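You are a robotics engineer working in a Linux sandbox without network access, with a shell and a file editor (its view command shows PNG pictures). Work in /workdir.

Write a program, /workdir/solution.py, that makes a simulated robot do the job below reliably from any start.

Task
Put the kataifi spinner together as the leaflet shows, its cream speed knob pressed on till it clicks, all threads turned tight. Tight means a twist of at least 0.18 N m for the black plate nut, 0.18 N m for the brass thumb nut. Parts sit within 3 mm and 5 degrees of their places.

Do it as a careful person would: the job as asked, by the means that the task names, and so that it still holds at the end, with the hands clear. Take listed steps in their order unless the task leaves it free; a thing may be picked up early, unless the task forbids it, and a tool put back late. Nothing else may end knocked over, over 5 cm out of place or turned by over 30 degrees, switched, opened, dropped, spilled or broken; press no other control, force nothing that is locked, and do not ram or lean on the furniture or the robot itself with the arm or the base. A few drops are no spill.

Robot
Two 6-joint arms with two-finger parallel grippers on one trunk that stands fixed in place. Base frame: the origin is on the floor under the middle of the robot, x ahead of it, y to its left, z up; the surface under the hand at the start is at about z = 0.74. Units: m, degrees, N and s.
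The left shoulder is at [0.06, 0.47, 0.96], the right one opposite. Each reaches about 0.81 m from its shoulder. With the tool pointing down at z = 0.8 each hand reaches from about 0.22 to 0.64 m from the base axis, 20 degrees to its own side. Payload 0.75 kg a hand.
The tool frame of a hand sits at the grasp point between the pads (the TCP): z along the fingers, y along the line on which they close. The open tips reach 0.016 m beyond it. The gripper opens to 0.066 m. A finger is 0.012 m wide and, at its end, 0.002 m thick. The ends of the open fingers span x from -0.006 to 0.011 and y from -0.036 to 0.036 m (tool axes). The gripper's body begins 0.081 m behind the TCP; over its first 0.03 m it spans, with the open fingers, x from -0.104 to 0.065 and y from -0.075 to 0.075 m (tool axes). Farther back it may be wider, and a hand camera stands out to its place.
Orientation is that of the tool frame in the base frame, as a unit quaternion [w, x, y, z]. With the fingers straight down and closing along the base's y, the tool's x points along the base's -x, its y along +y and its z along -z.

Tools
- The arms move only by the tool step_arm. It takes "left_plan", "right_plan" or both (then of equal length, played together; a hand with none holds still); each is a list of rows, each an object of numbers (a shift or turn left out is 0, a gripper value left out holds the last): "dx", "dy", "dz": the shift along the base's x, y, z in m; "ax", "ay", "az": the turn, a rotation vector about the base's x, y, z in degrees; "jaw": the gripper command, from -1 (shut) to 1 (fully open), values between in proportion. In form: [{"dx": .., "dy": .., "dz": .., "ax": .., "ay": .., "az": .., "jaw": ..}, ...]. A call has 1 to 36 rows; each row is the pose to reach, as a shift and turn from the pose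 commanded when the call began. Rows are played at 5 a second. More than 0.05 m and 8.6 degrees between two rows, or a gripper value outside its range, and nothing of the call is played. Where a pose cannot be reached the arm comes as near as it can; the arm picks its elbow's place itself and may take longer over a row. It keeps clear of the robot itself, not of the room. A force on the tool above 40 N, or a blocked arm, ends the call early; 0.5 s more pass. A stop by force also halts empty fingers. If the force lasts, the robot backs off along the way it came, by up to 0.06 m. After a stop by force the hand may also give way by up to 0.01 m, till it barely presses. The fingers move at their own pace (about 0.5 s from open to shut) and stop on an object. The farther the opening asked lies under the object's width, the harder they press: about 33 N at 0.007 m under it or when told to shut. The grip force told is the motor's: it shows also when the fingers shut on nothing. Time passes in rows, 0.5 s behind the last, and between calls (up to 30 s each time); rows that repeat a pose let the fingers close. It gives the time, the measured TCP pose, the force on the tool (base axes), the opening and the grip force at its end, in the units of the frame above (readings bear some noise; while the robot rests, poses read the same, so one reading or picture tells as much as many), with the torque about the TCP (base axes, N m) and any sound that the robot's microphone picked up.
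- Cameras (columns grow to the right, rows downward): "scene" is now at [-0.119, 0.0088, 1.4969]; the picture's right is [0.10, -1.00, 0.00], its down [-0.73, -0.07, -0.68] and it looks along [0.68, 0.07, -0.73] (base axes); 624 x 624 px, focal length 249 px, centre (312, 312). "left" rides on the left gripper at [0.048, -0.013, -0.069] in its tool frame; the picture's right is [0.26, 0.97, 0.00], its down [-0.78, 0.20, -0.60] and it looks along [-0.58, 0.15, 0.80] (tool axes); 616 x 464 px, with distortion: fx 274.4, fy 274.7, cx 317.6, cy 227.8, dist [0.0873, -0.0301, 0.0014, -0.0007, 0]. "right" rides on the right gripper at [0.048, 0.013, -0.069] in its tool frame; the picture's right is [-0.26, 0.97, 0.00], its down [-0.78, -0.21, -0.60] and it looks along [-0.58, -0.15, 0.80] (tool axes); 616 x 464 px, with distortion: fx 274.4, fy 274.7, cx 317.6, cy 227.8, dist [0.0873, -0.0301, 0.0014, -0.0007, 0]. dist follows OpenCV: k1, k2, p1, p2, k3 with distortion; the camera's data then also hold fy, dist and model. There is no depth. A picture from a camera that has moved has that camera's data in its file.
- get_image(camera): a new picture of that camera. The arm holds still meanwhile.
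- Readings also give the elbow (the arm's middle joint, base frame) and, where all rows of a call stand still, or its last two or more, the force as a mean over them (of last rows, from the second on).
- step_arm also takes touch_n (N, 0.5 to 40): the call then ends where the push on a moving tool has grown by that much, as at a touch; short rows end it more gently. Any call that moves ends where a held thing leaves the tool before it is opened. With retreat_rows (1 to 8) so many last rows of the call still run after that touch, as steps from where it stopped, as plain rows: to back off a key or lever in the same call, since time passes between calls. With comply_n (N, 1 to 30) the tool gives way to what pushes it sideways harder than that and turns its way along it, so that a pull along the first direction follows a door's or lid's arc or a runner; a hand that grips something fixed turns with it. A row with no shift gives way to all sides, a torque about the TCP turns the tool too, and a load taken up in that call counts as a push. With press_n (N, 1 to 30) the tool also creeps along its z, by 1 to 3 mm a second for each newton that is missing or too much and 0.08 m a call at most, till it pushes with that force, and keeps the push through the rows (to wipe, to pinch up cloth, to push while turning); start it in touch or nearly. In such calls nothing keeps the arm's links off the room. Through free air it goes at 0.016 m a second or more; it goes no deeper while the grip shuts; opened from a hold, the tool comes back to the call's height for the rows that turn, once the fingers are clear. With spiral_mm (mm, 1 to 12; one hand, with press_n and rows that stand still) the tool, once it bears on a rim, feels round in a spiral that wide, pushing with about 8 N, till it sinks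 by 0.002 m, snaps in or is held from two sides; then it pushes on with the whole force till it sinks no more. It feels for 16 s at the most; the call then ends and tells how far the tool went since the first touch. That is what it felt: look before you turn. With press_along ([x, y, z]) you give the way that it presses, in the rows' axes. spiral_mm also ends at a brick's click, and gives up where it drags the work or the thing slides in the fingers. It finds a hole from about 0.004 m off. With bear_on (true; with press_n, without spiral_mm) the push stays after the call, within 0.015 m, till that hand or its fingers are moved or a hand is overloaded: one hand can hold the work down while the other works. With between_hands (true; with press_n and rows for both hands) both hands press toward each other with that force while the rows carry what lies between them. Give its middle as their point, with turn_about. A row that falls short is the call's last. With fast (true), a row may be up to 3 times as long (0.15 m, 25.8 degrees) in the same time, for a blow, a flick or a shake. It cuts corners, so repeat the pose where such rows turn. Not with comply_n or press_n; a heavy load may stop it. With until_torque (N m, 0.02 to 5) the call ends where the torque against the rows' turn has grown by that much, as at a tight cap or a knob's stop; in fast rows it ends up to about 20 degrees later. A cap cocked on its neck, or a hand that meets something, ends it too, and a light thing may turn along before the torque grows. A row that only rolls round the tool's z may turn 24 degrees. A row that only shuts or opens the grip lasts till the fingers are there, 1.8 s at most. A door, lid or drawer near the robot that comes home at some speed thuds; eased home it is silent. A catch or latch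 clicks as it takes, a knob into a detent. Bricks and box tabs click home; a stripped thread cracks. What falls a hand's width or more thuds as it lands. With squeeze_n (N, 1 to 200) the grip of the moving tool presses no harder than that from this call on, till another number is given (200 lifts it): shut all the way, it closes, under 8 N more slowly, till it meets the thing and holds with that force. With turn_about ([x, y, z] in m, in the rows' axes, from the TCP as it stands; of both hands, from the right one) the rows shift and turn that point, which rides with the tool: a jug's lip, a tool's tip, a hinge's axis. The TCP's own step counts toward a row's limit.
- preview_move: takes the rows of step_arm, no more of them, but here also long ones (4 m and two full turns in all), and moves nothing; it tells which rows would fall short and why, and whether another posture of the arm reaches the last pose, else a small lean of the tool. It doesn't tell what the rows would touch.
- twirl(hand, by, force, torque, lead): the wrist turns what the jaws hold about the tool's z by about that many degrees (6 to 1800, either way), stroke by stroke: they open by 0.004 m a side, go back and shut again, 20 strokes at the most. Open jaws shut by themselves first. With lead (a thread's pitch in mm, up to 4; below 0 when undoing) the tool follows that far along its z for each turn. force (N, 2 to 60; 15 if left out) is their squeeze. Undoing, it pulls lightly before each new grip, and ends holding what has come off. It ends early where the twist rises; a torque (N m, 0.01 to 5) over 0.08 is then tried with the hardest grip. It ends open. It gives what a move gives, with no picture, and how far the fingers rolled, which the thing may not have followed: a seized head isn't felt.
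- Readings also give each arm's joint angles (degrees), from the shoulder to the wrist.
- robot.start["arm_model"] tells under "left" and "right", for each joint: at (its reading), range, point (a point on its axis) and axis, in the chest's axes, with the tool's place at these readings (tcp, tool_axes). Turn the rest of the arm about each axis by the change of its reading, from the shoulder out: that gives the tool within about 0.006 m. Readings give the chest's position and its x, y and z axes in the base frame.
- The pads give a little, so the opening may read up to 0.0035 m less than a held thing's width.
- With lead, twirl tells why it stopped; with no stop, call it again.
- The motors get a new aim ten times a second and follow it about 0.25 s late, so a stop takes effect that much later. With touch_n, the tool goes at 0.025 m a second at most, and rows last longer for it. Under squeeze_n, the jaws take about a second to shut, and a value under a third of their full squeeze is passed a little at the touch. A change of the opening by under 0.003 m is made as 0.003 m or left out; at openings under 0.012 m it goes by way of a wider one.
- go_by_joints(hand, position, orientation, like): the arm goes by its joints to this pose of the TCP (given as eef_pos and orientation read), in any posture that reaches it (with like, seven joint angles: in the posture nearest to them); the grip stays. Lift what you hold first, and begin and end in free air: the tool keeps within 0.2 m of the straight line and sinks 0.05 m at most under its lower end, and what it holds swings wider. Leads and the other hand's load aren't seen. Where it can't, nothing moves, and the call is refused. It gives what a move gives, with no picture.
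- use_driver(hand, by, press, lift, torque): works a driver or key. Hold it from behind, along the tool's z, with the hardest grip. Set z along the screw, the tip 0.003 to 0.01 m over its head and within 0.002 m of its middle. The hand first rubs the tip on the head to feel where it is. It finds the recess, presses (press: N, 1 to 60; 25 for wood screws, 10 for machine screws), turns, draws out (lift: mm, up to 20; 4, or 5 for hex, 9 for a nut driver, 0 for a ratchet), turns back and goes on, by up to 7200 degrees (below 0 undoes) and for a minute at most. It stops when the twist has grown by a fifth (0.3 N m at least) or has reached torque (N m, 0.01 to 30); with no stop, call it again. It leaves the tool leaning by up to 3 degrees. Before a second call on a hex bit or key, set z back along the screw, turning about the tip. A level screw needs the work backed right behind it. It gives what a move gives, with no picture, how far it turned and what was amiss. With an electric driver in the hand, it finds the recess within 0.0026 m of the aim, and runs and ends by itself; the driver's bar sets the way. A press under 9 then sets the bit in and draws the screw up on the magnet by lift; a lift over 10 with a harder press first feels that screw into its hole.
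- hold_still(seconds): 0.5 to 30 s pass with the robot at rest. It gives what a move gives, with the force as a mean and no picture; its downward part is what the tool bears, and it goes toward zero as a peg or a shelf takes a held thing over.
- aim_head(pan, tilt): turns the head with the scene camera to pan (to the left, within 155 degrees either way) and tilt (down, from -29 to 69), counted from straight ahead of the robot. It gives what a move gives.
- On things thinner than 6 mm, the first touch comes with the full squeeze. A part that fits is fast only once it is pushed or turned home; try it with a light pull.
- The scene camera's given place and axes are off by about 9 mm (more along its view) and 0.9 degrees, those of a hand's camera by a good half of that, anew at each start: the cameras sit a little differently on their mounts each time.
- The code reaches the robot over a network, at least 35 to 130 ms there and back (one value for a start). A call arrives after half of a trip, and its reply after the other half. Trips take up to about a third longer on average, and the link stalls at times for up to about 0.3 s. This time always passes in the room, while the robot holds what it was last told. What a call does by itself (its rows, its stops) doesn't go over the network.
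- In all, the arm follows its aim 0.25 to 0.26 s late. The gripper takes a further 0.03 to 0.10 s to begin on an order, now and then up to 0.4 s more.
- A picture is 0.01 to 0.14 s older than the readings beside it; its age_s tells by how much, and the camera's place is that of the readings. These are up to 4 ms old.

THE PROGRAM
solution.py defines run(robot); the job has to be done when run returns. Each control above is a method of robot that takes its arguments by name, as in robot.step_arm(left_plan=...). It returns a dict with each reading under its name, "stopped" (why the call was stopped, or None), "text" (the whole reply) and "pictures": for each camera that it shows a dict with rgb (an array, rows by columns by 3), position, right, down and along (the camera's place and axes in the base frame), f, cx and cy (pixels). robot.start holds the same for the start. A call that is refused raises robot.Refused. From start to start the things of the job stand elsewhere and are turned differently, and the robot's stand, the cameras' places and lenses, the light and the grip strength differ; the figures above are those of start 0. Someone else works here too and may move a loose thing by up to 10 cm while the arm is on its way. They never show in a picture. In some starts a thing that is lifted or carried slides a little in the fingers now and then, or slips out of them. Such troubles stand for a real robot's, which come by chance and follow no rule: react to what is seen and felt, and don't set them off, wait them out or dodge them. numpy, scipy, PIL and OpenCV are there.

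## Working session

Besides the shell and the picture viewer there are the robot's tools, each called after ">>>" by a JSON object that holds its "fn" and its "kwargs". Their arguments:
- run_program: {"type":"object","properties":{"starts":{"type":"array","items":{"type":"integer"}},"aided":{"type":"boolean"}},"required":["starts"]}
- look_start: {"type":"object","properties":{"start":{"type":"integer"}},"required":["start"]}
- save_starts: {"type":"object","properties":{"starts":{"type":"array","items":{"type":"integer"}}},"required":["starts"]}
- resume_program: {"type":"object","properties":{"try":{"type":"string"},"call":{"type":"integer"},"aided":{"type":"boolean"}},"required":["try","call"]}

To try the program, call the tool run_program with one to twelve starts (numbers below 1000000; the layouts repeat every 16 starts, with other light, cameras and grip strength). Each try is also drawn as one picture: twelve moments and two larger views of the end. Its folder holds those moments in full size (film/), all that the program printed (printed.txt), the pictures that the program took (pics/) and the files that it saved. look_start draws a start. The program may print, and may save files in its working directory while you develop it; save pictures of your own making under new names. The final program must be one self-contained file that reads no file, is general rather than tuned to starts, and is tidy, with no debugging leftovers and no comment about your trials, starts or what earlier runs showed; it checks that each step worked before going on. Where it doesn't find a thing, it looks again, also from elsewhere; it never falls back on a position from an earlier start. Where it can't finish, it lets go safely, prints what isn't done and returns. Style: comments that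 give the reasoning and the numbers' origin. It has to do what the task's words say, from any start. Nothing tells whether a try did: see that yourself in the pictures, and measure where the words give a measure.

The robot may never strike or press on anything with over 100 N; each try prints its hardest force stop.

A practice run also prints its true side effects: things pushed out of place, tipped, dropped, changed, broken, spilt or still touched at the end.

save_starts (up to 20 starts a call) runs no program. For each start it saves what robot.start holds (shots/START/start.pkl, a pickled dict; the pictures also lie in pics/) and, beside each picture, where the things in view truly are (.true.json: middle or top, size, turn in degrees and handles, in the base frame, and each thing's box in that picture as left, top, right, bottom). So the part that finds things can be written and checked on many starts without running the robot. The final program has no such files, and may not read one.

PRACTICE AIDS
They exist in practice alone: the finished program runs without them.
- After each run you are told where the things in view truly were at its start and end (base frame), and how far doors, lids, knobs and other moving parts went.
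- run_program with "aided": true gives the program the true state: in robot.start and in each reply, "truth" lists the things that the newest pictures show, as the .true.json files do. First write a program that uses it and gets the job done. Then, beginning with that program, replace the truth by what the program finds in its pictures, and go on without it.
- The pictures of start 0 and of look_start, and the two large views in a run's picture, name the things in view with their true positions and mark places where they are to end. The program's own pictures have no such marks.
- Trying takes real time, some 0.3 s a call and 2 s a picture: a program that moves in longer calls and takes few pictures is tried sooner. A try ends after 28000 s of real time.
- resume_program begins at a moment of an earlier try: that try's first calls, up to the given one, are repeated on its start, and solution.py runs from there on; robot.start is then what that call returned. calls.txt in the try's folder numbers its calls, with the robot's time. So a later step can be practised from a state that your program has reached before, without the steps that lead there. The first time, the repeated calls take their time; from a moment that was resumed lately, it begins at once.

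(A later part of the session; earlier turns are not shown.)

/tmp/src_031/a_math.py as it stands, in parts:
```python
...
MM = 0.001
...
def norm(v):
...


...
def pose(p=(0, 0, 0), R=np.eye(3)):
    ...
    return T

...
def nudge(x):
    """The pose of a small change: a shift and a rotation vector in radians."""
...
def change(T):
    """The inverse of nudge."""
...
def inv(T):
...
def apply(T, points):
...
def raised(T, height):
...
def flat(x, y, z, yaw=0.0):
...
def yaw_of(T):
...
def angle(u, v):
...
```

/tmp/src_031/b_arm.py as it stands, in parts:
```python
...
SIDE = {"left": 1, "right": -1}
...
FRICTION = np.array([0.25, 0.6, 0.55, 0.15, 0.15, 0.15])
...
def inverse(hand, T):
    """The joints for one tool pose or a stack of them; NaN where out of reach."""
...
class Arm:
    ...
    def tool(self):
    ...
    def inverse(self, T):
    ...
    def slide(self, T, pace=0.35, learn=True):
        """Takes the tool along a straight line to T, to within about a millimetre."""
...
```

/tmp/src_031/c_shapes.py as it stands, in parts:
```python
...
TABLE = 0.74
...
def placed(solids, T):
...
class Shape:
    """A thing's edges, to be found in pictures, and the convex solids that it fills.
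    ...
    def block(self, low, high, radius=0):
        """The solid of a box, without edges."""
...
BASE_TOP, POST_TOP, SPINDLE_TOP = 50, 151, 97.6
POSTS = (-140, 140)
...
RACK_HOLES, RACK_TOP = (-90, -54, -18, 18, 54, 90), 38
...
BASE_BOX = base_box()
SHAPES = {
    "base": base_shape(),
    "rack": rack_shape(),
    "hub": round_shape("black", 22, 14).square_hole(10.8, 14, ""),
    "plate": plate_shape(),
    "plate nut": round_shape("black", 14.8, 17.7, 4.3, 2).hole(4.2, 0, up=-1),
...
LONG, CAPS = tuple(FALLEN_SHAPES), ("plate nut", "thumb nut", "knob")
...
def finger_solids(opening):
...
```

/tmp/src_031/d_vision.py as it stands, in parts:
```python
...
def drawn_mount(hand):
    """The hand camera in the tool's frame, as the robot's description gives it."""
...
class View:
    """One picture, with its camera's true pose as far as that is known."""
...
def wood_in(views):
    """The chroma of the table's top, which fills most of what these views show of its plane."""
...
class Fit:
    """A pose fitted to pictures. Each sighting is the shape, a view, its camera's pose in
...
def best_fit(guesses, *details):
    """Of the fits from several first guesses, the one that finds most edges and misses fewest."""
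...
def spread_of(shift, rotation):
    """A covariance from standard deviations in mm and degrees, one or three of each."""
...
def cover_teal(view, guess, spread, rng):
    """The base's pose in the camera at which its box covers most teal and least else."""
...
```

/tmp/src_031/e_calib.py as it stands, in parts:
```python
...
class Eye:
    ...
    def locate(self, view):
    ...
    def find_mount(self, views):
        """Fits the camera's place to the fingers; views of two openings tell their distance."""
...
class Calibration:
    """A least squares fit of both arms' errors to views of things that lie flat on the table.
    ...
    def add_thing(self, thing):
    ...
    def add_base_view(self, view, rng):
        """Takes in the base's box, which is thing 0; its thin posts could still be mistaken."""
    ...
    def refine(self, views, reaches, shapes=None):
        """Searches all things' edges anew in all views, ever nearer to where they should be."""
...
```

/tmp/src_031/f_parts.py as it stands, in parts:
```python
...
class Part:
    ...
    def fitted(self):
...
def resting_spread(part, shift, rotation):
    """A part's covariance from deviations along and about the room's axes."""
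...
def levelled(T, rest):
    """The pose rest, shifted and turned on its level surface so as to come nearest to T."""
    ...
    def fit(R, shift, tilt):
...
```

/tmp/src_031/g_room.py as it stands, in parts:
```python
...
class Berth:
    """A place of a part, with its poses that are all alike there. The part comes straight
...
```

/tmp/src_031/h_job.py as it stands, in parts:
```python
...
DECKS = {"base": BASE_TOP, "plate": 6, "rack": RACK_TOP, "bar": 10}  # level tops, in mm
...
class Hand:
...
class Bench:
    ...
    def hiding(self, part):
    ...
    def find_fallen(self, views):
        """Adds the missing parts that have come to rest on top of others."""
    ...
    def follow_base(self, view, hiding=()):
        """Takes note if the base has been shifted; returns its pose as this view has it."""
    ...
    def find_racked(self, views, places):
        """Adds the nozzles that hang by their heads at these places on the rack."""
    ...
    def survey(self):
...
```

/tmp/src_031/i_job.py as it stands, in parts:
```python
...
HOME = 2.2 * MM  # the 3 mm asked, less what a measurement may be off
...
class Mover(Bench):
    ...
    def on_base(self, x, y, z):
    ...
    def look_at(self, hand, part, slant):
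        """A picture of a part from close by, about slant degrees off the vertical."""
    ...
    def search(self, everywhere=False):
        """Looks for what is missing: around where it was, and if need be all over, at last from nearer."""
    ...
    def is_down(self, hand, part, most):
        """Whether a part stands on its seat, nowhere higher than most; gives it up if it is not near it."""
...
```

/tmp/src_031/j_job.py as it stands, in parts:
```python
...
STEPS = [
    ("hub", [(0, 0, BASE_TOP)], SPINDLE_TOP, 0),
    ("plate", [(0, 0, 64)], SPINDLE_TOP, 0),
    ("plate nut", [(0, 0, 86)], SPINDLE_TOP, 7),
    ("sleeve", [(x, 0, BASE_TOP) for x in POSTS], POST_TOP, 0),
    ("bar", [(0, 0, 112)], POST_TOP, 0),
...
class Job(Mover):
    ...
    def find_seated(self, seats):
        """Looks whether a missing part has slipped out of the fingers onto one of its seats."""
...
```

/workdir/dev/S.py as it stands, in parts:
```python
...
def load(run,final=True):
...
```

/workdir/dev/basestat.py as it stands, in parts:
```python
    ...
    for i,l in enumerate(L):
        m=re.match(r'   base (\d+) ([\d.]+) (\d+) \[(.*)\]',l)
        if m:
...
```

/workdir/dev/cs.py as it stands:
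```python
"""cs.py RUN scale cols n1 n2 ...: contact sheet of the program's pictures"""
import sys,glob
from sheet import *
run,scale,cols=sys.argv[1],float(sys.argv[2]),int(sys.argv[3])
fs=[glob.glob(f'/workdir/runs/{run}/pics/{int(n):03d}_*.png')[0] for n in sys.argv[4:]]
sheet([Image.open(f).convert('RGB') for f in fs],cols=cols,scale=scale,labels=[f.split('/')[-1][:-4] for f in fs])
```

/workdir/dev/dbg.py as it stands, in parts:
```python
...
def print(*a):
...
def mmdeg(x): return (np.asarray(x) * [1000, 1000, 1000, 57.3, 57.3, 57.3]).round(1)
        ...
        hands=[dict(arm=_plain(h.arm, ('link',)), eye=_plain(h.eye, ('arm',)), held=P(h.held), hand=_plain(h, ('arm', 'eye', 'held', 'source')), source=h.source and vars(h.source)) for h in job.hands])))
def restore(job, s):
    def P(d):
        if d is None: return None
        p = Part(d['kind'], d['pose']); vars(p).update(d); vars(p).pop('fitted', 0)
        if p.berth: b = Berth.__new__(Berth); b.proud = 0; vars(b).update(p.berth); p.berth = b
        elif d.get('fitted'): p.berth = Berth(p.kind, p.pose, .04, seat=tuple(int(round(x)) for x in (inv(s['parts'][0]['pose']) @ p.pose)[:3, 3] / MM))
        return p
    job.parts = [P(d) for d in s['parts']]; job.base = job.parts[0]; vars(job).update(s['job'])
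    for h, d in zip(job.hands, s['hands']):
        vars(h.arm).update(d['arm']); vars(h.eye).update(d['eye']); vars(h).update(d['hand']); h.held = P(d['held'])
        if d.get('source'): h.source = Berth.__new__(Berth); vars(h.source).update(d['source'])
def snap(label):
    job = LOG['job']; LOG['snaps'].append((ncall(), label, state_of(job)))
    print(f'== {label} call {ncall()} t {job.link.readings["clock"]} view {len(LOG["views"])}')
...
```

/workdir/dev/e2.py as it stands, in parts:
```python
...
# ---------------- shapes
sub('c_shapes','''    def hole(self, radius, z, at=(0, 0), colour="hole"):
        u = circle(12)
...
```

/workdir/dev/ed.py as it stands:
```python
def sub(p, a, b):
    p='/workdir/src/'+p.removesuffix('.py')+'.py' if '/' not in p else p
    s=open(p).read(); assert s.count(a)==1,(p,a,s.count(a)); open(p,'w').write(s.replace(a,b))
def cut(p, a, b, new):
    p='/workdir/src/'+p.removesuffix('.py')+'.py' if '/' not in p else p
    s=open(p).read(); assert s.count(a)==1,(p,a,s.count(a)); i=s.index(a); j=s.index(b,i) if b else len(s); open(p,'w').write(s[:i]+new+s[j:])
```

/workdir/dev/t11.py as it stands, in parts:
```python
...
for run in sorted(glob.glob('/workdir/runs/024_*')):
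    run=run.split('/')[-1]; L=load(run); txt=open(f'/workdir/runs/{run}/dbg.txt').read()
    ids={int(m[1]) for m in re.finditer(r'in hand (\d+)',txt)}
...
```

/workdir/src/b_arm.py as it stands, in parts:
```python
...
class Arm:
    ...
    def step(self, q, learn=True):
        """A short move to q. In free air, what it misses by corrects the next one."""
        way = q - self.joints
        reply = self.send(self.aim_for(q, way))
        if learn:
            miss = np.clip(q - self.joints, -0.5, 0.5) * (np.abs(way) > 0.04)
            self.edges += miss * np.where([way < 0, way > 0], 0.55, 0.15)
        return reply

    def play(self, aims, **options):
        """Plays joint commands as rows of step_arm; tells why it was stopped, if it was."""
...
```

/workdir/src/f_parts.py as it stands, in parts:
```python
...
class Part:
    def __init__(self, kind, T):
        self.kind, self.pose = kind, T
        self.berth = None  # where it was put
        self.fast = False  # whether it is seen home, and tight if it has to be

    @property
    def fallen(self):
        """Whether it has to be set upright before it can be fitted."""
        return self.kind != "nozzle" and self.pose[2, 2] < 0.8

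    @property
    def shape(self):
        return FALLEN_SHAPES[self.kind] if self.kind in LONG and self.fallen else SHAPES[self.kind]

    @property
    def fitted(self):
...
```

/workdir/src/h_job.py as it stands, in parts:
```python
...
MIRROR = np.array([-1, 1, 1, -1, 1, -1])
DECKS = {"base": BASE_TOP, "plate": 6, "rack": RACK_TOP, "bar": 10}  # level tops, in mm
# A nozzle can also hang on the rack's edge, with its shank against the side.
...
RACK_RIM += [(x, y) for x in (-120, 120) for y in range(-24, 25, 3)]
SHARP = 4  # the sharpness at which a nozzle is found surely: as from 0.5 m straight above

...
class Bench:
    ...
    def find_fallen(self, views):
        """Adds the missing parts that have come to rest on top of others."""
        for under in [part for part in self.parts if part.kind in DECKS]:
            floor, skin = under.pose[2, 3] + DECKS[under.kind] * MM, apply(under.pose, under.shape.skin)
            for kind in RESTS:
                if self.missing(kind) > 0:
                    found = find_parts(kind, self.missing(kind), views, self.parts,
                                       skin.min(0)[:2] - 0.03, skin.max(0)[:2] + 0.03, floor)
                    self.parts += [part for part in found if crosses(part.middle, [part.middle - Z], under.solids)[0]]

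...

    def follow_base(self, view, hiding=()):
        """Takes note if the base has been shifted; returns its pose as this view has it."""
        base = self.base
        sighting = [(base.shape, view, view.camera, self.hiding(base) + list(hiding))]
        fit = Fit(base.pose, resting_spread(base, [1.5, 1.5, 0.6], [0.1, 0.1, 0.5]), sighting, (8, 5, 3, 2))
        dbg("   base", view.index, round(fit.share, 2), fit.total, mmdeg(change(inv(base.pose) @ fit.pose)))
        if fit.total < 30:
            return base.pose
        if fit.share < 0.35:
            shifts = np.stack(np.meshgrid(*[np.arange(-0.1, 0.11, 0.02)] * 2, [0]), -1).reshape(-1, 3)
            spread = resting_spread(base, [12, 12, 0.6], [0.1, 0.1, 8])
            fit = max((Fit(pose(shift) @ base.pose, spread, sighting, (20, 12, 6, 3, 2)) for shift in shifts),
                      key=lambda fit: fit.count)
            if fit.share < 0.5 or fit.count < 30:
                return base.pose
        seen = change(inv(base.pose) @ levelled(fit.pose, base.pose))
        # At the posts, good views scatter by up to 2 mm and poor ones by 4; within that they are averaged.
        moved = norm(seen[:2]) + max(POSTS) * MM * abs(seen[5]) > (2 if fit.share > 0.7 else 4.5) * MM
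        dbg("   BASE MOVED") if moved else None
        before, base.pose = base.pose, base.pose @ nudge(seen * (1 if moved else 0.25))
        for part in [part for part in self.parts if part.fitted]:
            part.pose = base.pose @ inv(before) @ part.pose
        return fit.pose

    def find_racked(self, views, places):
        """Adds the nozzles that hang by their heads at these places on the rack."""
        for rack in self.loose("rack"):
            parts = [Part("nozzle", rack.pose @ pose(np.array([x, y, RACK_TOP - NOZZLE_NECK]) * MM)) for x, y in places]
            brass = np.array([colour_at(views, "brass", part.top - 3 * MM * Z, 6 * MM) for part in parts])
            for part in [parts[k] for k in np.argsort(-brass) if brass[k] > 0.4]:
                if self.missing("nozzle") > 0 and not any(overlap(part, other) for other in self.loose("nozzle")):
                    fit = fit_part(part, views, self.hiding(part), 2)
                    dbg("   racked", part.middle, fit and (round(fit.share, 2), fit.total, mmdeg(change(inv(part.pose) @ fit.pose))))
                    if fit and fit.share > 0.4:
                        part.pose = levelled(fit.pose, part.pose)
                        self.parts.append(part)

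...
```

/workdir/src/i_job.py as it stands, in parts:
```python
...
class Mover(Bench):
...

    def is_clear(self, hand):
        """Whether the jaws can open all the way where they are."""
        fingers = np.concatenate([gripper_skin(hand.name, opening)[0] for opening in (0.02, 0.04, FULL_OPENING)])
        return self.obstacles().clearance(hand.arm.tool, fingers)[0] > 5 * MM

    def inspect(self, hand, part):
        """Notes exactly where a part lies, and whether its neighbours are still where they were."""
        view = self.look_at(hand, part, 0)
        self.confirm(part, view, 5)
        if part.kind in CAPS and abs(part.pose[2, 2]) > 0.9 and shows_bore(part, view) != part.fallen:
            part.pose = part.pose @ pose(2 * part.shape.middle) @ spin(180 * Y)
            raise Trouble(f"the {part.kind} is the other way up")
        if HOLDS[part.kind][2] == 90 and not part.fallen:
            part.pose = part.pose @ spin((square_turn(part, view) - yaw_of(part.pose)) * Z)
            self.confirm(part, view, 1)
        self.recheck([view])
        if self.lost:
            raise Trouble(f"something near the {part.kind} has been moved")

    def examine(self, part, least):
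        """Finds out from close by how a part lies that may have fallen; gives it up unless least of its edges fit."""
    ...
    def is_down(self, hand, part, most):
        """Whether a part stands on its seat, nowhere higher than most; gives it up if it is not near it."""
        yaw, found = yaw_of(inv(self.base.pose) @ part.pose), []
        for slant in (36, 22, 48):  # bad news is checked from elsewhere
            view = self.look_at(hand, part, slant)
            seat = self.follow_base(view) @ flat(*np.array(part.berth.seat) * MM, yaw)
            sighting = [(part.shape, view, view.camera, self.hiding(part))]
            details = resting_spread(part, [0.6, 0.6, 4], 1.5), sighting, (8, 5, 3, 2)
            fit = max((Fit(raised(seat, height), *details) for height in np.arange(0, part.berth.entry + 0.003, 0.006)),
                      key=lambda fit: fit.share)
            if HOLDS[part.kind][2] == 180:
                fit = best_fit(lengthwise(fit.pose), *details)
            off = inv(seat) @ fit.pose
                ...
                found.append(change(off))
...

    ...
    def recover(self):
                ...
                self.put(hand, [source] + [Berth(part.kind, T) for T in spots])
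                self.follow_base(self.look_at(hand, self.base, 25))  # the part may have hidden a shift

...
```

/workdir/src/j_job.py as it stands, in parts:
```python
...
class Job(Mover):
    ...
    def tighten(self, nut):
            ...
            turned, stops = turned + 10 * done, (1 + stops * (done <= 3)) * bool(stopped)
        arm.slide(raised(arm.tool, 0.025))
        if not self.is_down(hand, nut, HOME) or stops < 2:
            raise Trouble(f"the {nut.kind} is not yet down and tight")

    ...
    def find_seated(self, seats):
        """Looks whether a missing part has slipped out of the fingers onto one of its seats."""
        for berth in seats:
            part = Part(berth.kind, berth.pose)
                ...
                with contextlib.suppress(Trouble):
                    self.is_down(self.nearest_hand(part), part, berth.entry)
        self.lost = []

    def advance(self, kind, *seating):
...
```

```bash
cd /workdir/dev; export OMP_NUM_THREADS=1; cat t3.py; cat > rp.py <<'EOF'
"""offline replay of a final-build run from its pics: job,view = replay_pics(run)"""
import S as _S
from S import *
from PIL import Image
G=vars(_S); G['truth']=lambda p:''
def dbg(*a,**k):
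    if a and not _S.QUIET: print(*a)
G['dbg']=dbg
def pic(run,n):
    f=glob.glob(f'/workdir/runs/{run}/pics/{int(n):03d}_*.png'); f=[x for x in f if 'scene' not in x][0]
    return f.split('_')[-1][:-4],dict(json.load(open(f[:-4]+'.json')),rgb=np.array(Image.open(f).convert('RGB')))
def numbers(run): return sorted({int(f.split('/')[-1].split('_')[0]) for f in glob.glob(f'/workdir/runs/{run}/pics/*.png')})
def mk(job,h,p,opening=.066,n=0):
    e=[x for x in job.hands if x.name==h][0].eye; v=View(p); v.eye,v.opening,v.hand,v.index=e,opening,h,n
    v.read=inverse(h,v.camera@inv(drawn_mount(h))); e.locate(v); v.block([(N,x+MM) for N,x in placed(finger_solids(opening),inv(e.mount))]); return v
def replay_pics(run,last=45):
    d=f'/workdir/runs/{run}/pics/'; P=lambda n:dict(json.load(open(d+n+'.json')),rgb=np.array(Image.open(d+n+'.png').convert('RGB')))
    job=Job.__new__(Job); job.link=None; job.hands=[Hand(None,x) for x in SIDE]; job.rng=np.random.default_rng(0); job.lost=[]; job.rack_home=None; job.surveyed=False
    N=[n for n in numbers(run) if n>0]; scene=View(P('000_scene')); guess=inv(scene.camera)@flat(.5,0,TABLE,-90)
    seen=scene.camera@cover_teal(scene,guess,spread_of([100,50,1],[.1,.1,8]),job.rng); job.base=Part('base',flat(*seen[:2,3],TABLE,yaw_of(seen))); job.parts=[job.base]
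    for hand,n in zip(job.hands,N[:2]): assert hand.eye.find_mount([mk(job,hand.name,P('000_'+hand.name)),mk(job,*pic(run,n),.04)])
    job.calibration=Calibration([h.eye for h in job.hands]); job.calibration.add_thing(job.base); views=[]; k=2
    for hand in job.hands:
        found=t=0
        while found<6 and t<10:
            h,p=pic(run,N[k]); assert h==hand.name; k+=1; t+=1; views.append(mk(job,h,p,n=N[k-1])); found+=job.calibration.add_base_view(views[-1],job.rng)
        hand.eye.wood=wood_in(views[-t:])
    job.calibration.refine(views,(8,4),[BASE_BOX]); job.calibration.refine(views,(3,2))
    job.calibrate=lambda:views
    job.scan=lambda vs,*a:vs.extend(mk(job,*pic(run,n),n=n) for n in N[k:k+12])
    job.survey(); return job
EOF
cat > t27.py <<'EOF'
from rp import *
run='031_start94'; _S.QUIET=True; job=replay_pics(run); _S.QUIET=False
print(job.base.pose[:3,3],yaw_of(job.base.pose),[p.kind for p in job.parts])
job.parts=[job.base]
for kind,seats,entry,proud in STEPS[:7]:
    for s in seats:
        p=Part(kind,job.on_base(*s)); p.berth=Berth(kind,p.pose,.01,seat=s); job.parts.append(p)
pickle.dump((job.base.pose,[(h.arm.offsets,h.arm.root,h.eye.mount,h.eye.wood) for h in job.hands]),open('/tmp/j94.pkl','wb'))
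for n in (1066,1106,1231,1235,1238,1241,1244,1247,1250):
    v=mk(job,*pic(run,n),n=n); b=job.base.pose; T=job.follow_base(v); print(n,(T[:2,3]*1000).round(1),round(yaw_of(T),2))
EOF
time python t27.py
```

```text
import S as _S
from S import *
def offline(r):
    L=load(r); job=Job.__new__(Job); job.link=FakeLink(L['calls'][-2][2]); job.hands=[Hand(job.link,n) for n in SIDE]; job.surveyed=True; job.rng=np.random.default_rng(0)
    job.parts=[Part(k,T) for k,T,s in pickle.load(open(f'/workdir/runs/{r}/parts.pkl','rb'))]; job.base=job.parts[0]
    job.lost=[]
    if r in('011_start5','012_start31'): job.base.pose=job.base.pose@spin(180*Z)
    V=[L['view'](i) for i in range(4,len(L['views']))]; job.note_clutter(V); job.find_leaflet(V)
    return job
if __name__=='__main__':
  _S.QUIET=True
  for r in SURVEYS[int(sys.argv[1])::2]:
    job=offline(r); out=[]; t0=time.time(); rack=job.loose('rack')[0]; home=rack.pose
    for kind,seats,entry in STEPS[:6]+[('rack',0,0)]+STEPS[6:]:
        out.append(' '+kind[:2]+':')
        for n in range(20):
            B=job.open_seats(kind,seats,entry) if seats else [Berth(kind,home,0)]*int(norm((rack.pose-home)[:3,3])>.01)
            if not B or not job.loose(kind): break
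            try:
                _,h,part,T=job.choose(job.loose(kind),B)
                c,b,tool=min(((c,b,tool) for b in T for c,tool,o in [job.plan(h,part,job.resting(part),[b])]),key=lambda x:x[0])
                G=inv(part.pose)@tool; out.append(('' if part.kind==kind else '['+part.kind+']')+f'{h.name[0].upper()}{angle(G[:3,2],-Z)*(1 if G[2,0]<0 else -1):.0f}/{c:.0f}'+(',' if b.seat else '>'))
            except Trouble: part,b=job.loose(kind)[0],B[0]; out.append('XX,')
            part.pose=b.pose; part.berth=b
    print(r[9:],''.join(out),f'{time.time()-t0:.0f}s',flush=True)Traceback (most recent call last):
  File "/workdir/dev/t27.py", line 2, in <module>
    run='031_start94'; _S.QUIET=True; job=replay_pics(run); _S.QUIET=False
                       ^^
NameError: name '_S' is not defined

real	0m0.815s
user	0m0.565s
sys	0m0.114s
```

```bash
cd /workdir/dev; export OMP_NUM_THREADS=1; sed -i '1a import S as _S' t27.py; time python t27.py
```

```text
[0.5  0.05 0.74] -90.17143102815538 ['base', 'rack', 'plate', 'bar', 'hopper', 'lid', 'hub', 'plate nut', 'knob', 'thumb nut', 'thumb nut', 'nozzle', 'nozzle']
   base 1066 0.41 39 [-0.3  1.   0.1  0.   0.  -0.3]
1066 [504.1  50.5] -90.43
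   base 1106 0.59 27 [ 0.2 -1.4 -0.2  0.   0.   0. ]
1106 [503.4  50.3] -90.24
   base 1231 0.04 27 [ 0.1 -0.  -0.   0.   0.  -0. ]
1231 [503.4  50.3] -90.24
   base 1235 0.06 31 [-0.4  0.9  0.1 -0.  -0.   0.2]
1235 [503.4  50.3] -90.24
   base 1238 0.43 28 [ 0.9  1.2 -0.2 -0.  -0.   0.4]
1238 [503.4  50.3] -90.24
   base 1241 0.45 31 [ 0.7  1.  -0.2  0.  -0.   0.4]
1241 [504.4  49.6] -89.84
   base 1244 0.07 29 [ 0.6 -0.4  0.  -0.  -0.  -0.1]
1244 [503.7  50.1] -90.14
   base 1247 0.0 0 [0. 0. 0. 0. 0. 0.]
1247 [503.7  50.1] -90.14
   base 1250 0.37 30 [ 0.6  0.3  0.1 -0.  -0.   0.3]
1250 [503.9  49.5] -89.87
real	0m20.672s
user	0m20.187s
sys	0m0.203s
```

```bash
cd /workdir/dev; python cs.py 031_start94 0.5 4 1402 1405 1409 1417 1422 1440 1444 1468 1477 1489 1493 1519 1522 1528 1532 1536; sed -n '1352,1465p' ../runs/031_start94/calls.txt | awk '{printf "%s:%d:%s ", $1,$2,substr($4,1,2)}'
```

```text
1352:2338:go 1353:2338:ge 1354:2340:go 1355:2340:go 1356:2341:go 1357:2342:go 1358:2343:go 1359:2344:go 1360:2344:go 1361:2345:go 1362:2346:go 1363:2347:go 1364:2348:go 1365:2349:go 1366:2349:go 1367:2350:go 1368:2353:st 1369:2370:st 1370:2370:ge 1371:2371:go 1372:2372:st 1373:2373:go 1374:2373:ge 1375:2374:go 1376:2375:go 1377:2376:go 1378:2377:go 1379:2378:go 1380:2378:go 1381:2379:go 1382:2380:go 1383:2381:go 1384:2382:go 1385:2383:go 1386:2383:go 1387:2384:go 1388:2385:go 1389:2386:go 1390:2387:go 1391:2388:go 1392:2388:go 1393:2389:go 1394:2390:go 1395:2391:go 1396:2393:st 1397:2410:st 1398:2410:ge 1399:2411:go 1400:2420:st 1401:2428:st 1402:2436:st 1403:2444:st 1404:2452:st 1405:2453:st 1406:2453:go 1407:2454:ge 1408:2454:go 1409:2455:go 1410:2456:go 1411:2457:go 1412:2458:go 1413:2459:go 1414:2460:go 1415:2460:go 1416:2461:go 1417:2464:st 1418:2481:st 1419:2481:ge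 1420:2482:go 1421:2483:st 1422:2484:go 1423:2484:ge 1424:2485:go 1425:2486:go 1426:2486:go 1427:2487:go 1428:2488:go 1429:2489:go 1430:2490:go 1431:2491:go 1432:2492:go 1433:2492:go 1434:2493:go 1435:2494:go 1436:2495:go 1437:2496:go 1438:2497:go 1439:2497:go 1440:2498:go 1441:2499:go 1442:2500:go 1443:2501:go 1444:2502:go 1445:2503:go 1446:2505:st 1447:2522:st 1448:2522:ge 1449:2524:go 1450:2524:go 1451:2524:ge 1452:2532:st 1453:2533:st 1454:2534:go 1455:2540:st 1456:2541:st 1457:2541:ge 1458:2549:st 1459:2552:st 1460:2553:go 1461:2553:ge 1462:2561:st 1463:2565:st 1464:2566:go 1465:2566:ge 
```

View /workdir/dev/v/a.png

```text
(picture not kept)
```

```bash
cd /workdir/dev; python cs.py 031_start94 0.5 4 1528 1544 1550 1595 1671 1730 1788 1876 1906 1909 1913 1916 1943 1946 1996 2000;  sed -n '1835,1885p' ../runs/031_start94/calls.txt | awk '{printf "%s:%d:%s ", $1,$2,substr($4,1,2)}'
```

```text
1835:3169:st 1836:3170:go 1837:3170:ge 1838:3189:st 1839:3190:go 1840:3190:ge 1841:3191:st 1842:3197:st 1843:3200:st 1844:3201:go 1845:3202:go 1846:3203:go 1847:3204:go 1848:3207:st 1849:3208:go 1850:3209:go 1851:3210:go 1852:3210:go 1853:3211:go 1854:3212:go 1855:3213:go 1856:3214:go 1857:3215:go 1858:3216:go 1859:3217:go 1860:3217:go 1861:3218:go 1862:3219:go 1863:3220:go 1864:3221:go 1865:3222:st 1866:3223:st 1867:3223:ge 1868:3226:st 1869:3227:go 1870:3227:ge 1871:3230:st 1872:3231:go 1873:3231:ge 1874:3232:go 1875:3236:st 1876:3237:go 1877:3237:ge 1878:3242:st 1879:3243:go 1880:3243:ge 1881:3244:go 1882:3248:st 1883:3248:go 1884:3249:ge 1885:3253:st 
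```

View /workdir/dev/v/a.png

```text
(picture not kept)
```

```bash
cd /workdir/dev; export OMP_NUM_THREADS=1; cat > t28.py <<'EOF'
import pickle,glob,numpy as np
np.set_printoptions(suppress=True,linewidth=170,precision=2)
E=[]
for f in sorted(glob.glob('/workdir/runs/02[579]_*/log.pkl')):
    L=pickle.load(open(f,'rb')); e=np.array([h['arm']['edges'] for c,l,s in L['snaps'] for h in s['hands']]); E.append(e)
    F=np.array([0.25, 0.6, 0.55, 0.15, 0.15, 0.15]); d=np.abs(e-[-F,F]).max(1)
    if d.max()>1.1: k=d.max(1).argmax(); print(f.split('/')[-2],d.max(0),L['snaps'][k//2][:2])
E=np.concatenate(E)
for p in (0,0.1,1,5,50,95,99,99.9,100): print(p,np.percentile(E[:,0],p,0),np.percentile(E[:,1],p,0))
EOF
python t28.py
```

```text
027_start75 [0.17 2.67 1.38 0.43 0.78 0.58] (1988, 'over rack')
0 [-0.89 -1.62 -0.76 -0.79 -0.86 -1.06] [ 0.15  0.21 -0.1  -0.33 -0.63 -0.24]
0.1 [-0.85 -1.51 -0.74 -0.76 -0.82 -0.88] [ 0.18  0.28 -0.1  -0.33 -0.35 -0.19]
1 [-0.51 -1.37 -0.62 -0.64 -0.6  -0.73] [ 0.2   0.31  0.07 -0.23 -0.25 -0.07]
5 [-0.42 -1.21 -0.55 -0.45 -0.45 -0.51] [ 0.24  0.43  0.21 -0.08 -0.14  0.04]
50 [-0.31 -0.84 -0.36 -0.16 -0.15 -0.25] [0.32 0.6  0.45 0.15 0.09 0.25]
95 [-0.24 -0.59 -0.15  0.04  0.11 -0.04] [0.42 0.74 0.71 0.45 0.25 0.54]
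99 [-0.19 -0.56 -0.05  0.16  0.18  0.07] [0.45 0.83 0.9  0.65 0.38 0.69]
99.9 [-0.18 -0.5   0.19  0.31  0.28  0.21] [0.92 2.02 1.2  0.84 0.43 0.82]
100 [-0.17 -0.43  0.8   0.42  0.62  0.21] [0.92 3.27 1.93 1.1  0.5  0.91]
```

```bash
cd /workdir/dev; export OMP_NUM_THREADS=1; cat > e_tmp.py <<'EOF'
from ed import *
sub('b_arm','''            self.edges += miss * np.where([way < 0, way > 0], 0.55, 0.15)
''','''            self.edges += miss * np.where([way < 0, way > 0], 0.55, 0.15)
            # Friction varies by less than a degree; a miss beyond that comes from touching something.
            self.edges = np.clip(self.edges, [-FRICTION - 1, FRICTION - 1], [-FRICTION + 1, FRICTION + 1])
''')
sub('h_job','''DECKS = {"base": BASE_TOP, "plate": 6, "rack": RACK_TOP, "bar": 10}  # level tops, in mm''','''DECKS = {"base": BASE_TOP, "plate": 6, "rack": RACK_TOP, "bar": 10, "hopper": 14, "lid": 10}  # level tops, in mm''')
sub('h_job','''        for under in [part for part in self.parts if part.kind in DECKS]:
''','''        # The hopper's walls can be mistaken for steel parts, which are all used by the time that it is fitted.
        for under in [part for part in self.parts if part.kind in DECKS and (part.kind != "hopper" or part.fitted)]:
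''')
sub('h_job','''        """Takes note if the base has been shifted; returns its pose as this view has it."""''','''        """Takes note if the base has been shifted; returns its pose as this view has it, if the view tells."""''')
sub('h_job','''        if fit.total < 30:
            return base.pose
''','''        if fit.total < 30:
            return None
''')
sub('h_job','''            if fit.share < 0.5 or fit.count < 30:
                return base.pose
''','''            if fit.share < 0.5 or fit.count < 30:
                return None
''')
sub('i_job','''    def is_clear(self, hand):''','''    def find_base(self, hand):
        """Looks at the base itself, of which a view of a part on it may show too little to tell a shift."""
        for slant in (25, 45, 5):
            if self.follow_base(self.look_at(hand, self.base, slant)) is not None:
                return

    def is_clear(self, hand):''')
sub('i_job','''                self.follow_base(self.look_at(hand, self.base, 25))  # the part may have hidden a shift''','''                self.find_base(hand)''')
sub('i_job','''        for slant in (36, 22, 48):  # bad news is checked from elsewhere
            view = self.look_at(hand, part, slant)
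            seat = self.follow_base(view) @ flat(*np.array(part.berth.seat) * MM, yaw)
''','''        for slant in (36, 22, 48):  # bad news is checked from elsewhere
            if slant == 22 and not found:
                self.find_base(hand)
            view = self.look_at(hand, part, slant)
            base = self.follow_base(view)
            seat = (self.base.pose if base is None else base) @ flat(*np.array(part.berth.seat) * MM, yaw)
''')
sub('j_job','''        arm.slide(raised(arm.tool, 0.025))
        if not self.is_down(hand, nut, HOME)''','''        arm.slide(raised(arm.tool, 0.025))
        self.find_base(hand)  # which stands loose, and may have turned along
        if not self.is_down(hand, nut, HOME)''')
sub('j_job','''        """Looks whether a missing part has slipped out of the fingers onto one of its seats."""
        for berth in seats:''','''        """Looks whether a missing part has slipped out of the fingers onto one of these seats."""
        lost = list(self.lost)
        for berth in seats:''')
sub('j_job','''part, berth.entry)
        self.lost = []
''','''part, berth.entry)
        self.lost = lost
''')
sub('j_job','''        if self.lost:
            self.search()
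''','''        if self.lost:
            self.find_seated([seat for seat in seats if norm(seat.pose[:2, 3] - self.lost).min() < 0.03])
            self.search()
''')
EOF
python e_tmp.py; rm e_tmp.py; cat >> t27.py <<'EOF'
print('---'); b0=job.base.pose
for n in (1402,):
    v=mk(job,*pic(run,n),n=n); T=job.follow_base(v); print(n,None if T is None else ((T[:2,3]*1000).round(1),round(yaw_of(T),2)))
p=Part('thumb nut',job.on_base(140,0,136)); p.berth=Berth('thumb nut',p.pose,.015,seat=(140,0,136)); job.parts.append(p)
for lo,hi in ((1528,1590),(1595,1670),(1730,1788),(1788,1875)):
    V=[mk(job,*pic(run,n),n=n) for n in numbers(run) if lo<=n<hi]; known=list(job.parts); m=job.missing
    job.missing=lambda k:m(k) if k=='thumb nut' else 0
    job.find_fallen(V); print(lo,hi,[(p.kind,(apply(inv(job.base.pose),p.middle)/MM).round(),round(angle(p.pose[:3,2],Z))) for p in job.parts[len(known):]]); job.parts=known; del job.missing
EOF
sed -i 's/^for n in (1066.*/for n in ():/' t27.py; time python t27.py
```

```text
[0.5  0.05 0.74] -90.17143102815538 ['base', 'rack', 'plate', 'bar', 'hopper', 'lid', 'hub', 'plate nut', 'knob', 'thumb nut', 'thumb nut', 'nozzle', 'nozzle']
---
   base 1402 0.36 25 [ 1.5  1.4 -0.2  0.  -0.  -0.3]
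1402 None
1528 1590 [('thumb nut', array([117.,   7., 149.]), 90)]
1595 1670 [('thumb nut', array([116.,   8., 151.]), 90)]
1730 1788 []
1788 1875 []
real	0m22.723s
user	0m22.222s
sys	0m0.340s
```

```bash
cd /workdir/dev; L=$(ls ../runs/031_start95/pics/*.png | sed 's/.*pics.//; s/_.*//' | sort -n | tail -28); echo $L; python cs.py 031_start95 0.42 6 $(echo $L | cut -d' ' -f5-28)
```

```text
1488 1495 1498 1502 1510 1513 1520 1530 1535 1542 1548 1558 1563 1576 1581 1584 1586 1591 1598 1606 1610 1614 1618 1625 1628 1636 1642 1656
```

View /workdir/dev/v/a.png

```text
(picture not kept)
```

```bash
cd /workdir/dev; export OMP_NUM_THREADS=1; cat > t29.py <<'EOF'
"""assembly fit statistics on logged follow_base views"""
import sys,re; A=sys.argv[1:]; sys.argv=sys.argv[:1]
import S as _S
from S import *
G=vars(_S); _S.QUIET=True; G['truth']=lambda p:''
src=open('dbg.py').read(); exec(src[src.index('def restore'):src.index('def snap(')],G)
def cases(run):
    L=load(run); txt=open(f'/workdir/runs/{run}/dbg.txt').read().split('\n'); snaps={}; 
    for c,l,s in L['snaps']: snaps.setdefault((c,l),s)
    last=None; prev=''
    for line in txt:
        m=re.match(r'== (.*) call (\d+) t',line)
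        if m: last=(int(m.group(2)),m.group(1))
        m=re.match(r'   base (\d+) ([\d.]+) (\d+)',line)
        if m and last:
            job=Job.__new__(Job); job.hands=[Hand(None,x) for x in SIDE]; G['restore'](job,snaps[last])
            v=L['view'](int(m.group(1))); hid=[]
            n=[x for x in L['notes'] if x and x[0]==v.index]
            if prev.startswith('   in hand') and n: hid=placed(SHAPES[n[0][1]].solids,v.tool@n[0][3])
            yield job,v,hid,last[1],float(m.group(2)),int(m.group(3))
        prev=line
def add(s,o,T):
    e=o.edges; s.edges=np.r_[s.edges,np.c_[apply(T,e[:,:3]),(e[:,3:12].reshape(-1,3)@T[:3,:3].T).reshape(-1,9),e[:,12]]]
    s.colours=np.r_[s.colours,o.colours]; s.solids+=placed(o.solids,T)
def at_posts(T): return max(norm((apply(T,[x*MM,0,0])-[x*MM,0,0])[:2]) for x in POSTS)/MM
if __name__=='__main__':
  for run in A:
    for job,v,hid,label,sh,tot in cases(run):
        base=job.base; parts=[base]+[p for p in job.parts if p.fitted and p.fast and p.kind in('plate','bar','hopper','sleeve','lid')]
        if len(parts)<2: continue
        s=Shape()
        for p in parts: add(s,p.shape,inv(base.pose)@p.pose)
        t0=time.time(); f=Fit(base.pose,resting_spread(base,[1.5,1.5,.6],[.1,.1,.5]),[(s,v,v.camera,[x for p in job.parts if p not in parts for x in p.solids]+hid)],(8,5,3,2))
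        b=Fit(base.pose,resting_spread(base,[1.5,1.5,.6],[.1,.1,.5]),[(base.shape,v,v.camera,job.hiding(base)+hid)],(8,5,3,2))
        print(run[4:],v.index,label.replace(' ','_'),bool(hid),f'{b.share:.2f} {b.total} {at_posts(inv(base.pose)@b.pose):.1f} | {f.share:.2f} {f.total} {at_posts(inv(base.pose)@f.pose):.1f} {time.time()-t0:.2f}',flush=True)
EOF
R=$(ls ../runs | grep -E '^027_'); (python t29.py $(echo $R | cut -d' ' -f1-6) > /tmp/a1.txt & python t29.py $(echo $R | cut -d' ' -f7-12) > /tmp/a2.txt; wait); cat /tmp/a1.txt /tmp/a2.txt > /tmp/a.txt; python - <<'EOF'
import numpy as np,collections
D=collections.defaultdict(list)
for l in open('/tmp/a.txt'):
    w=l.split(); D[w[2]].append([float(x) for x in w[4:7]+w[8:]])
np.set_printoptions(suppress=True,precision=2,linewidth=170)
for k,v in D.items():
    v=np.array(v); print(f'{k:18}',len(v),'base share',np.percentile(v[:,0],[10,50]),'tot',np.percentile(v[:,1],[10,50]),'off',np.percentile(v[:,2],[50,90,100]),'| asm',np.percentile(v[:,3],[2,10,50]),np.percentile(v[:,4],[10,50]),np.percentile(v[:,5],[50,90,100]),v[:,6].mean().round(2))
EOF
```

```text
after_plate        10 base share [0.61 0.73] tot [22. 26.] off [0.65 1.21 1.3 ] | asm [0.55 0.57 0.63] [77.6 82. ] [1.7  2.01 2.1 ] 0.05
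after_plate_nut    38 base share [0.68 0.84] tot [18.4 35. ] off [0.65 1.2  1.5 ] | asm [0.6  0.65 0.8 ] [58.2 77. ] [0.8 1.5 2.1] 0.05
after_sleeve       38 base share [0.66 0.82] tot [10.7 42. ] off [0.75 1.23 1.7 ] | asm [0.51 0.59 0.72] [19.4 80.5] [0.95 1.7  2.2 ] 0.05
after_bar          33 base share [0.67 0.79] tot [12. 39.] off [0.8 1.3 1.7] | asm [0.49 0.66 0.75] [29.2 92. ] [1.1 2.  3. ] 0.05
after_nozzle       128 base share [0.28 0.8 ] tot [ 4.4 35. ] off [0.6  1.13 1.9 ] | asm [0.26 0.58 0.76] [ 15.7 124. ] [0.9 1.7 2.5] 0.06
after_hopper       28 base share [0.59 0.76] tot [ 8.7 24. ] off [0.75 1.56 2.  ] | asm [0.25 0.56 0.73] [16. 74.] [0.8 1.7 2.2] 0.06
after_thumb_nut    61 base share [0.57 0.7 ] tot [12. 24.] off [0.8 1.7 3.9] | asm [0.45 0.52 0.66] [ 68. 148.] [1.2 2.1 3.9] 0.07
after_lid          29 base share [0.3  0.83] tot [10.8 14. ] off [0.8  1.92 2.8 ] | asm [0.38 0.46 0.56] [20.6 69. ] [1.2 2.2 3.1] 0.07
after_knob         23 base share [0.36 0.63] tot [ 9.6 21. ] off [0.9  1.84 2.6 ] | asm [0.41 0.45 0.53] [100.2 164. ] [1.4  2.16 2.4 ] 0.07
over_nozzle        5 base share [0.55 0.67] tot [22.4 34. ] off [0.6  0.86 0.9 ] | asm [0.68 0.7  0.76] [118.8 134. ] [0.9  1.52 1.6 ] 0.06
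trouble            1 base share [0.77 0.77] tot [47. 47.] off [1. 1. 1.] | asm [0.82 0.82 0.82] [107. 107.] [1.1 1.1 1.1] 0.06
over_thumb_nut     7 base share [0.13 0.21] tot [19. 29.] off [1.6 2.  2. ] | asm [0.27 0.45 0.69] [137.2 249. ] [3.3  3.76 4.  ] 0.08
```

```bash
cd /workdir/dev; export OMP_NUM_THREADS=1; cat > e_tmp.py <<'EOF'
from ed import *
sub('c_shapes','''    @property
    def middle(self):
        return (self.skin''','''    def join(self, other, T):
        """Takes in the edges and solids of another shape, which stands at T."""
        directions = (other.edges[:, 3:12].reshape(-1, 3) @ T[:3, :3].T).reshape(-1, 9)
        self.edges = np.r_[self.edges, np.c_[apply(T, other.edges[:, :3]), directions, other.edges[:, 12]]]
        self.colours = np.r_[self.colours, other.colours]
        self.solids += placed(other.solids, T)

    @property
    def middle(self):
        return (self.skin''')
cut('h_job','    def follow_base(self, view, hiding=()):','    def find_racked(','''    def sighting(self, parts, view, hiding):
        """A sighting of the base and of parts that are home on it, as one shape."""
        shape = Shape()
        for part in parts:
            shape.join(part.shape, flat(*np.array(part.berth.seat) * MM, yaw_of(inv(self.base.pose) @ part.pose))
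                       if part.fitted else np.eye(4))
        hiding = list(hiding) + [solid for other in self.parts if other not in parts for solid in other.solids]
        return [(shape, view, view.camera, hiding)]

    def find_spinner(self, view, hiding):
        """Fits all that is built so far to a view, searching farther the worse it fits; None if it cannot tell."""
        base = self.base
        built = [part for part in self.parts if part.fast and part.kind in (*LONG, "plate", "sleeve")]
        sighting = self.sighting([base] + built, view, hiding)
        fit = Fit(base.pose, resting_spread(base, *STILL), sighting, (8, 5, 3, 2))
        for enough, shifts in ((0.65, (-0.008, 0, 0.008)), (0.35, np.arange(-0.1, 0.11, 0.02))):
            if fit.total >= 30 and fit.share < enough:
                guesses = [pose([x, y, 0]) @ base.pose for x in shifts for y in shifts]
                other = best_fit(guesses, resting_spread(base, [12, 12, 0.6], [0.1, 0.1, 8]), sighting, (20, 12, 6, 3, 2))
                dbg("      wider", round(fit.share, 2), fit.total, round(other.share, 2), other.total)
                if other.share > max(0.5, fit.share + 0.12) and other.count >= 30:
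                    fit = other
        return fit if fit.total >= 30 and fit.share >= 0.35 else None

    def follow_base(self, view, hiding=()):
        """Takes note if the base has been shifted; returns its pose as this view has it."""
        base = self.base
        own = Fit(base.pose, resting_spread(base, *STILL), self.sighting([base], view, hiding), (8, 5, 3, 2))
        dbg("   base", view.index, round(own.share, 2), own.total, mmdeg(change(inv(base.pose) @ own.pose)))
        # Its own edges are the surest, but in the end the parts on it hide most of them.
        fit = own if own.total >= 30 and own.share >= 0.55 else self.find_spinner(view, hiding)
        if fit is None:
            return base.pose
        seen = change(inv(base.pose) @ levelled(fit.pose, base.pose))
        # At the posts, good views scatter by up to 2 mm and others by 4; within that they are averaged.
        moved = norm(seen[:2]) + max(POSTS) * MM * abs(seen[5]) > (2 if fit is own and fit.share > 0.7 else 4) * MM
        dbg("   BASE MOVED", mmdeg(seen)) if moved else None
        before, base.pose = base.pose, base.pose @ nudge(seen * (1 if moved else 0.25))
        for part in [part for part in self.parts if part.fitted]:
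            part.pose = base.pose @ inv(before) @ part.pose
        return fit.pose if fit is own else base.pose

''')
sub('h_job','''SHARP = 4 ''','''STILL = [1.5, 1.5, 0.6], [0.1, 0.1, 0.5]  # mm and degrees by which views of the unmoved base differ
SHARP = 4 ''')
cut('i_job','    def find_base(self, hand):','    def is_clear(','''    def find_base(self, hand):
        """Looks at the base itself, of which a view of a part on it may show too little to tell a shift."""
        self.follow_base(self.look_at(hand, self.base, 25))

''')
sub('i_job','''            base = self.follow_base(view)
            seat = (self.base.pose if base is None else base) @ flat''','''            seat = self.follow_base(view) @ flat''')
EOF
python e_tmp.py; rm e_tmp.py; cat > t30.py <<'EOF'
import sys; A0=sys.argv[1:]
from t29 import *
import t29,copy
rng=np.random.default_rng(1)
for run in A0:
    for job,v,hid,label,sh,tot in cases(run):
        if not any(p.fast and p.kind=='bar' for p in job.parts) or (label=='after nozzle' and rng.random()<.6): continue
        P0=[p.pose for p in job.parts]; b0=job.base.pose; out=[]
        for k in range(3):
            d=np.eye(4) if k==0 else b0@flat(*rng.normal(0,(4 if k==1 else 25)*MM,2),0,rng.normal(0,1.5*k))@inv(b0)
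            if k==2 and rng.random()<.8: out.append('0 0'); continue
            for p,T in zip(job.parts,P0): p.pose=d@T if p.fitted or p is job.base else T
            e0=at_posts(inv(b0)@job.base.pose); t0=time.time(); job.follow_base(v,hid); out.append(f'{e0:.1f} {at_posts(inv(b0)@job.base.pose):.1f}')
        print(run[4:],v.index,label.replace(' ','_'),int(bool(hid)),*out,flush=True)
EOF
R=$(ls ../runs | grep -E '^027_'); time (python t30.py $(echo $R | cut -d' ' -f1-6) > /tmp/a1.txt & python t30.py $(echo $R | cut -d' ' -f7-12) > /tmp/a2.txt; wait); cat /tmp/a1.txt /tmp/a2.txt > /tmp/b.txt; cat > t31.py <<'EOF'
import numpy as np,collections
D=collections.defaultdict(list)
for l in open('/tmp/b.txt'):
    w=l.split(); D[w[2]+w[3]].append([float(x) for x in w[4:]])
    if float(w[5])>2 or (float(w[7])>max(float(w[6])+1,4)): print(l.strip())
np.set_printoptions(suppress=True,precision=2,linewidth=170)
for k,v in sorted(D.items()):
    v=np.array(v); b=v[:,2]>5; c=v[:,4]>0
    print(f'{k:18}',len(v),'still',np.percentile(v[:,1],[50,90,100]),'small: fixed',(v[b,3]<3.2).sum(),'of',b.sum(),'big: fixed',(v[c,5]<3.2).sum(),'of',c.sum())
EOF
python t31.py
```

```text
start66 173 after_lid 0 0.0 2.2 11.7 2.2 0 0
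start68 188 after_lid 1 0.0 0.2 5.2 6.4 0 0
start74 176 over_thumb_nut 1 0.0 4.0 13.7 4.0 0 0
start74 197 after_thumb_nut 0 0.0 3.9 6.0 5.4 0 0
after_bar1         11 still [0.2 0.5 0.8] small: fixed 5 of 7 big: fixed 2 of 5
after_hopper0      11 still [0.1 0.4 0.4] small: fixed 5 of 7 big: fixed 1 of 3
after_hopper1      17 still [0.2 0.4 0.5] small: fixed 5 of 11 big: fixed 1 of 3
after_knob0        22 still [0.35 0.5  0.6 ] small: fixed 11 of 18 big: fixed 4 of 6
after_knob1        1 still [0.3 0.3 0.3] small: fixed 0 of 0 big: fixed 0 of 0
after_lid0         13 still [0.3  1.76 2.2 ] small: fixed 5 of 12 big: fixed 0 of 4
after_lid1         16 still [0.3 0.6 0.8] small: fixed 1 of 10 big: fixed 0 of 2
after_nozzle0      25 still [0.2 0.3 0.5] small: fixed 18 of 21 big: fixed 4 of 4
after_nozzle1      26 still [0.2 0.4 0.5] small: fixed 5 of 13 big: fixed 1 of 5
after_thumb_nut0   45 still [0.3  0.46 3.9 ] small: fixed 26 of 34 big: fixed 4 of 6
after_thumb_nut1   16 still [0.3 0.4 0.8] small: fixed 9 of 16 big: fixed 0 of 0
over_nozzle1       5 still [0.1  0.26 0.3 ] small: fixed 0 of 1 big: fixed 0 of 0
over_thumb_nut1    7 still [0.9 2.2 4. ] small: fixed 0 of 6 big: fixed 0 of 2
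real	4m38.910s
user	8m27.260s
sys	0m1.554s
```

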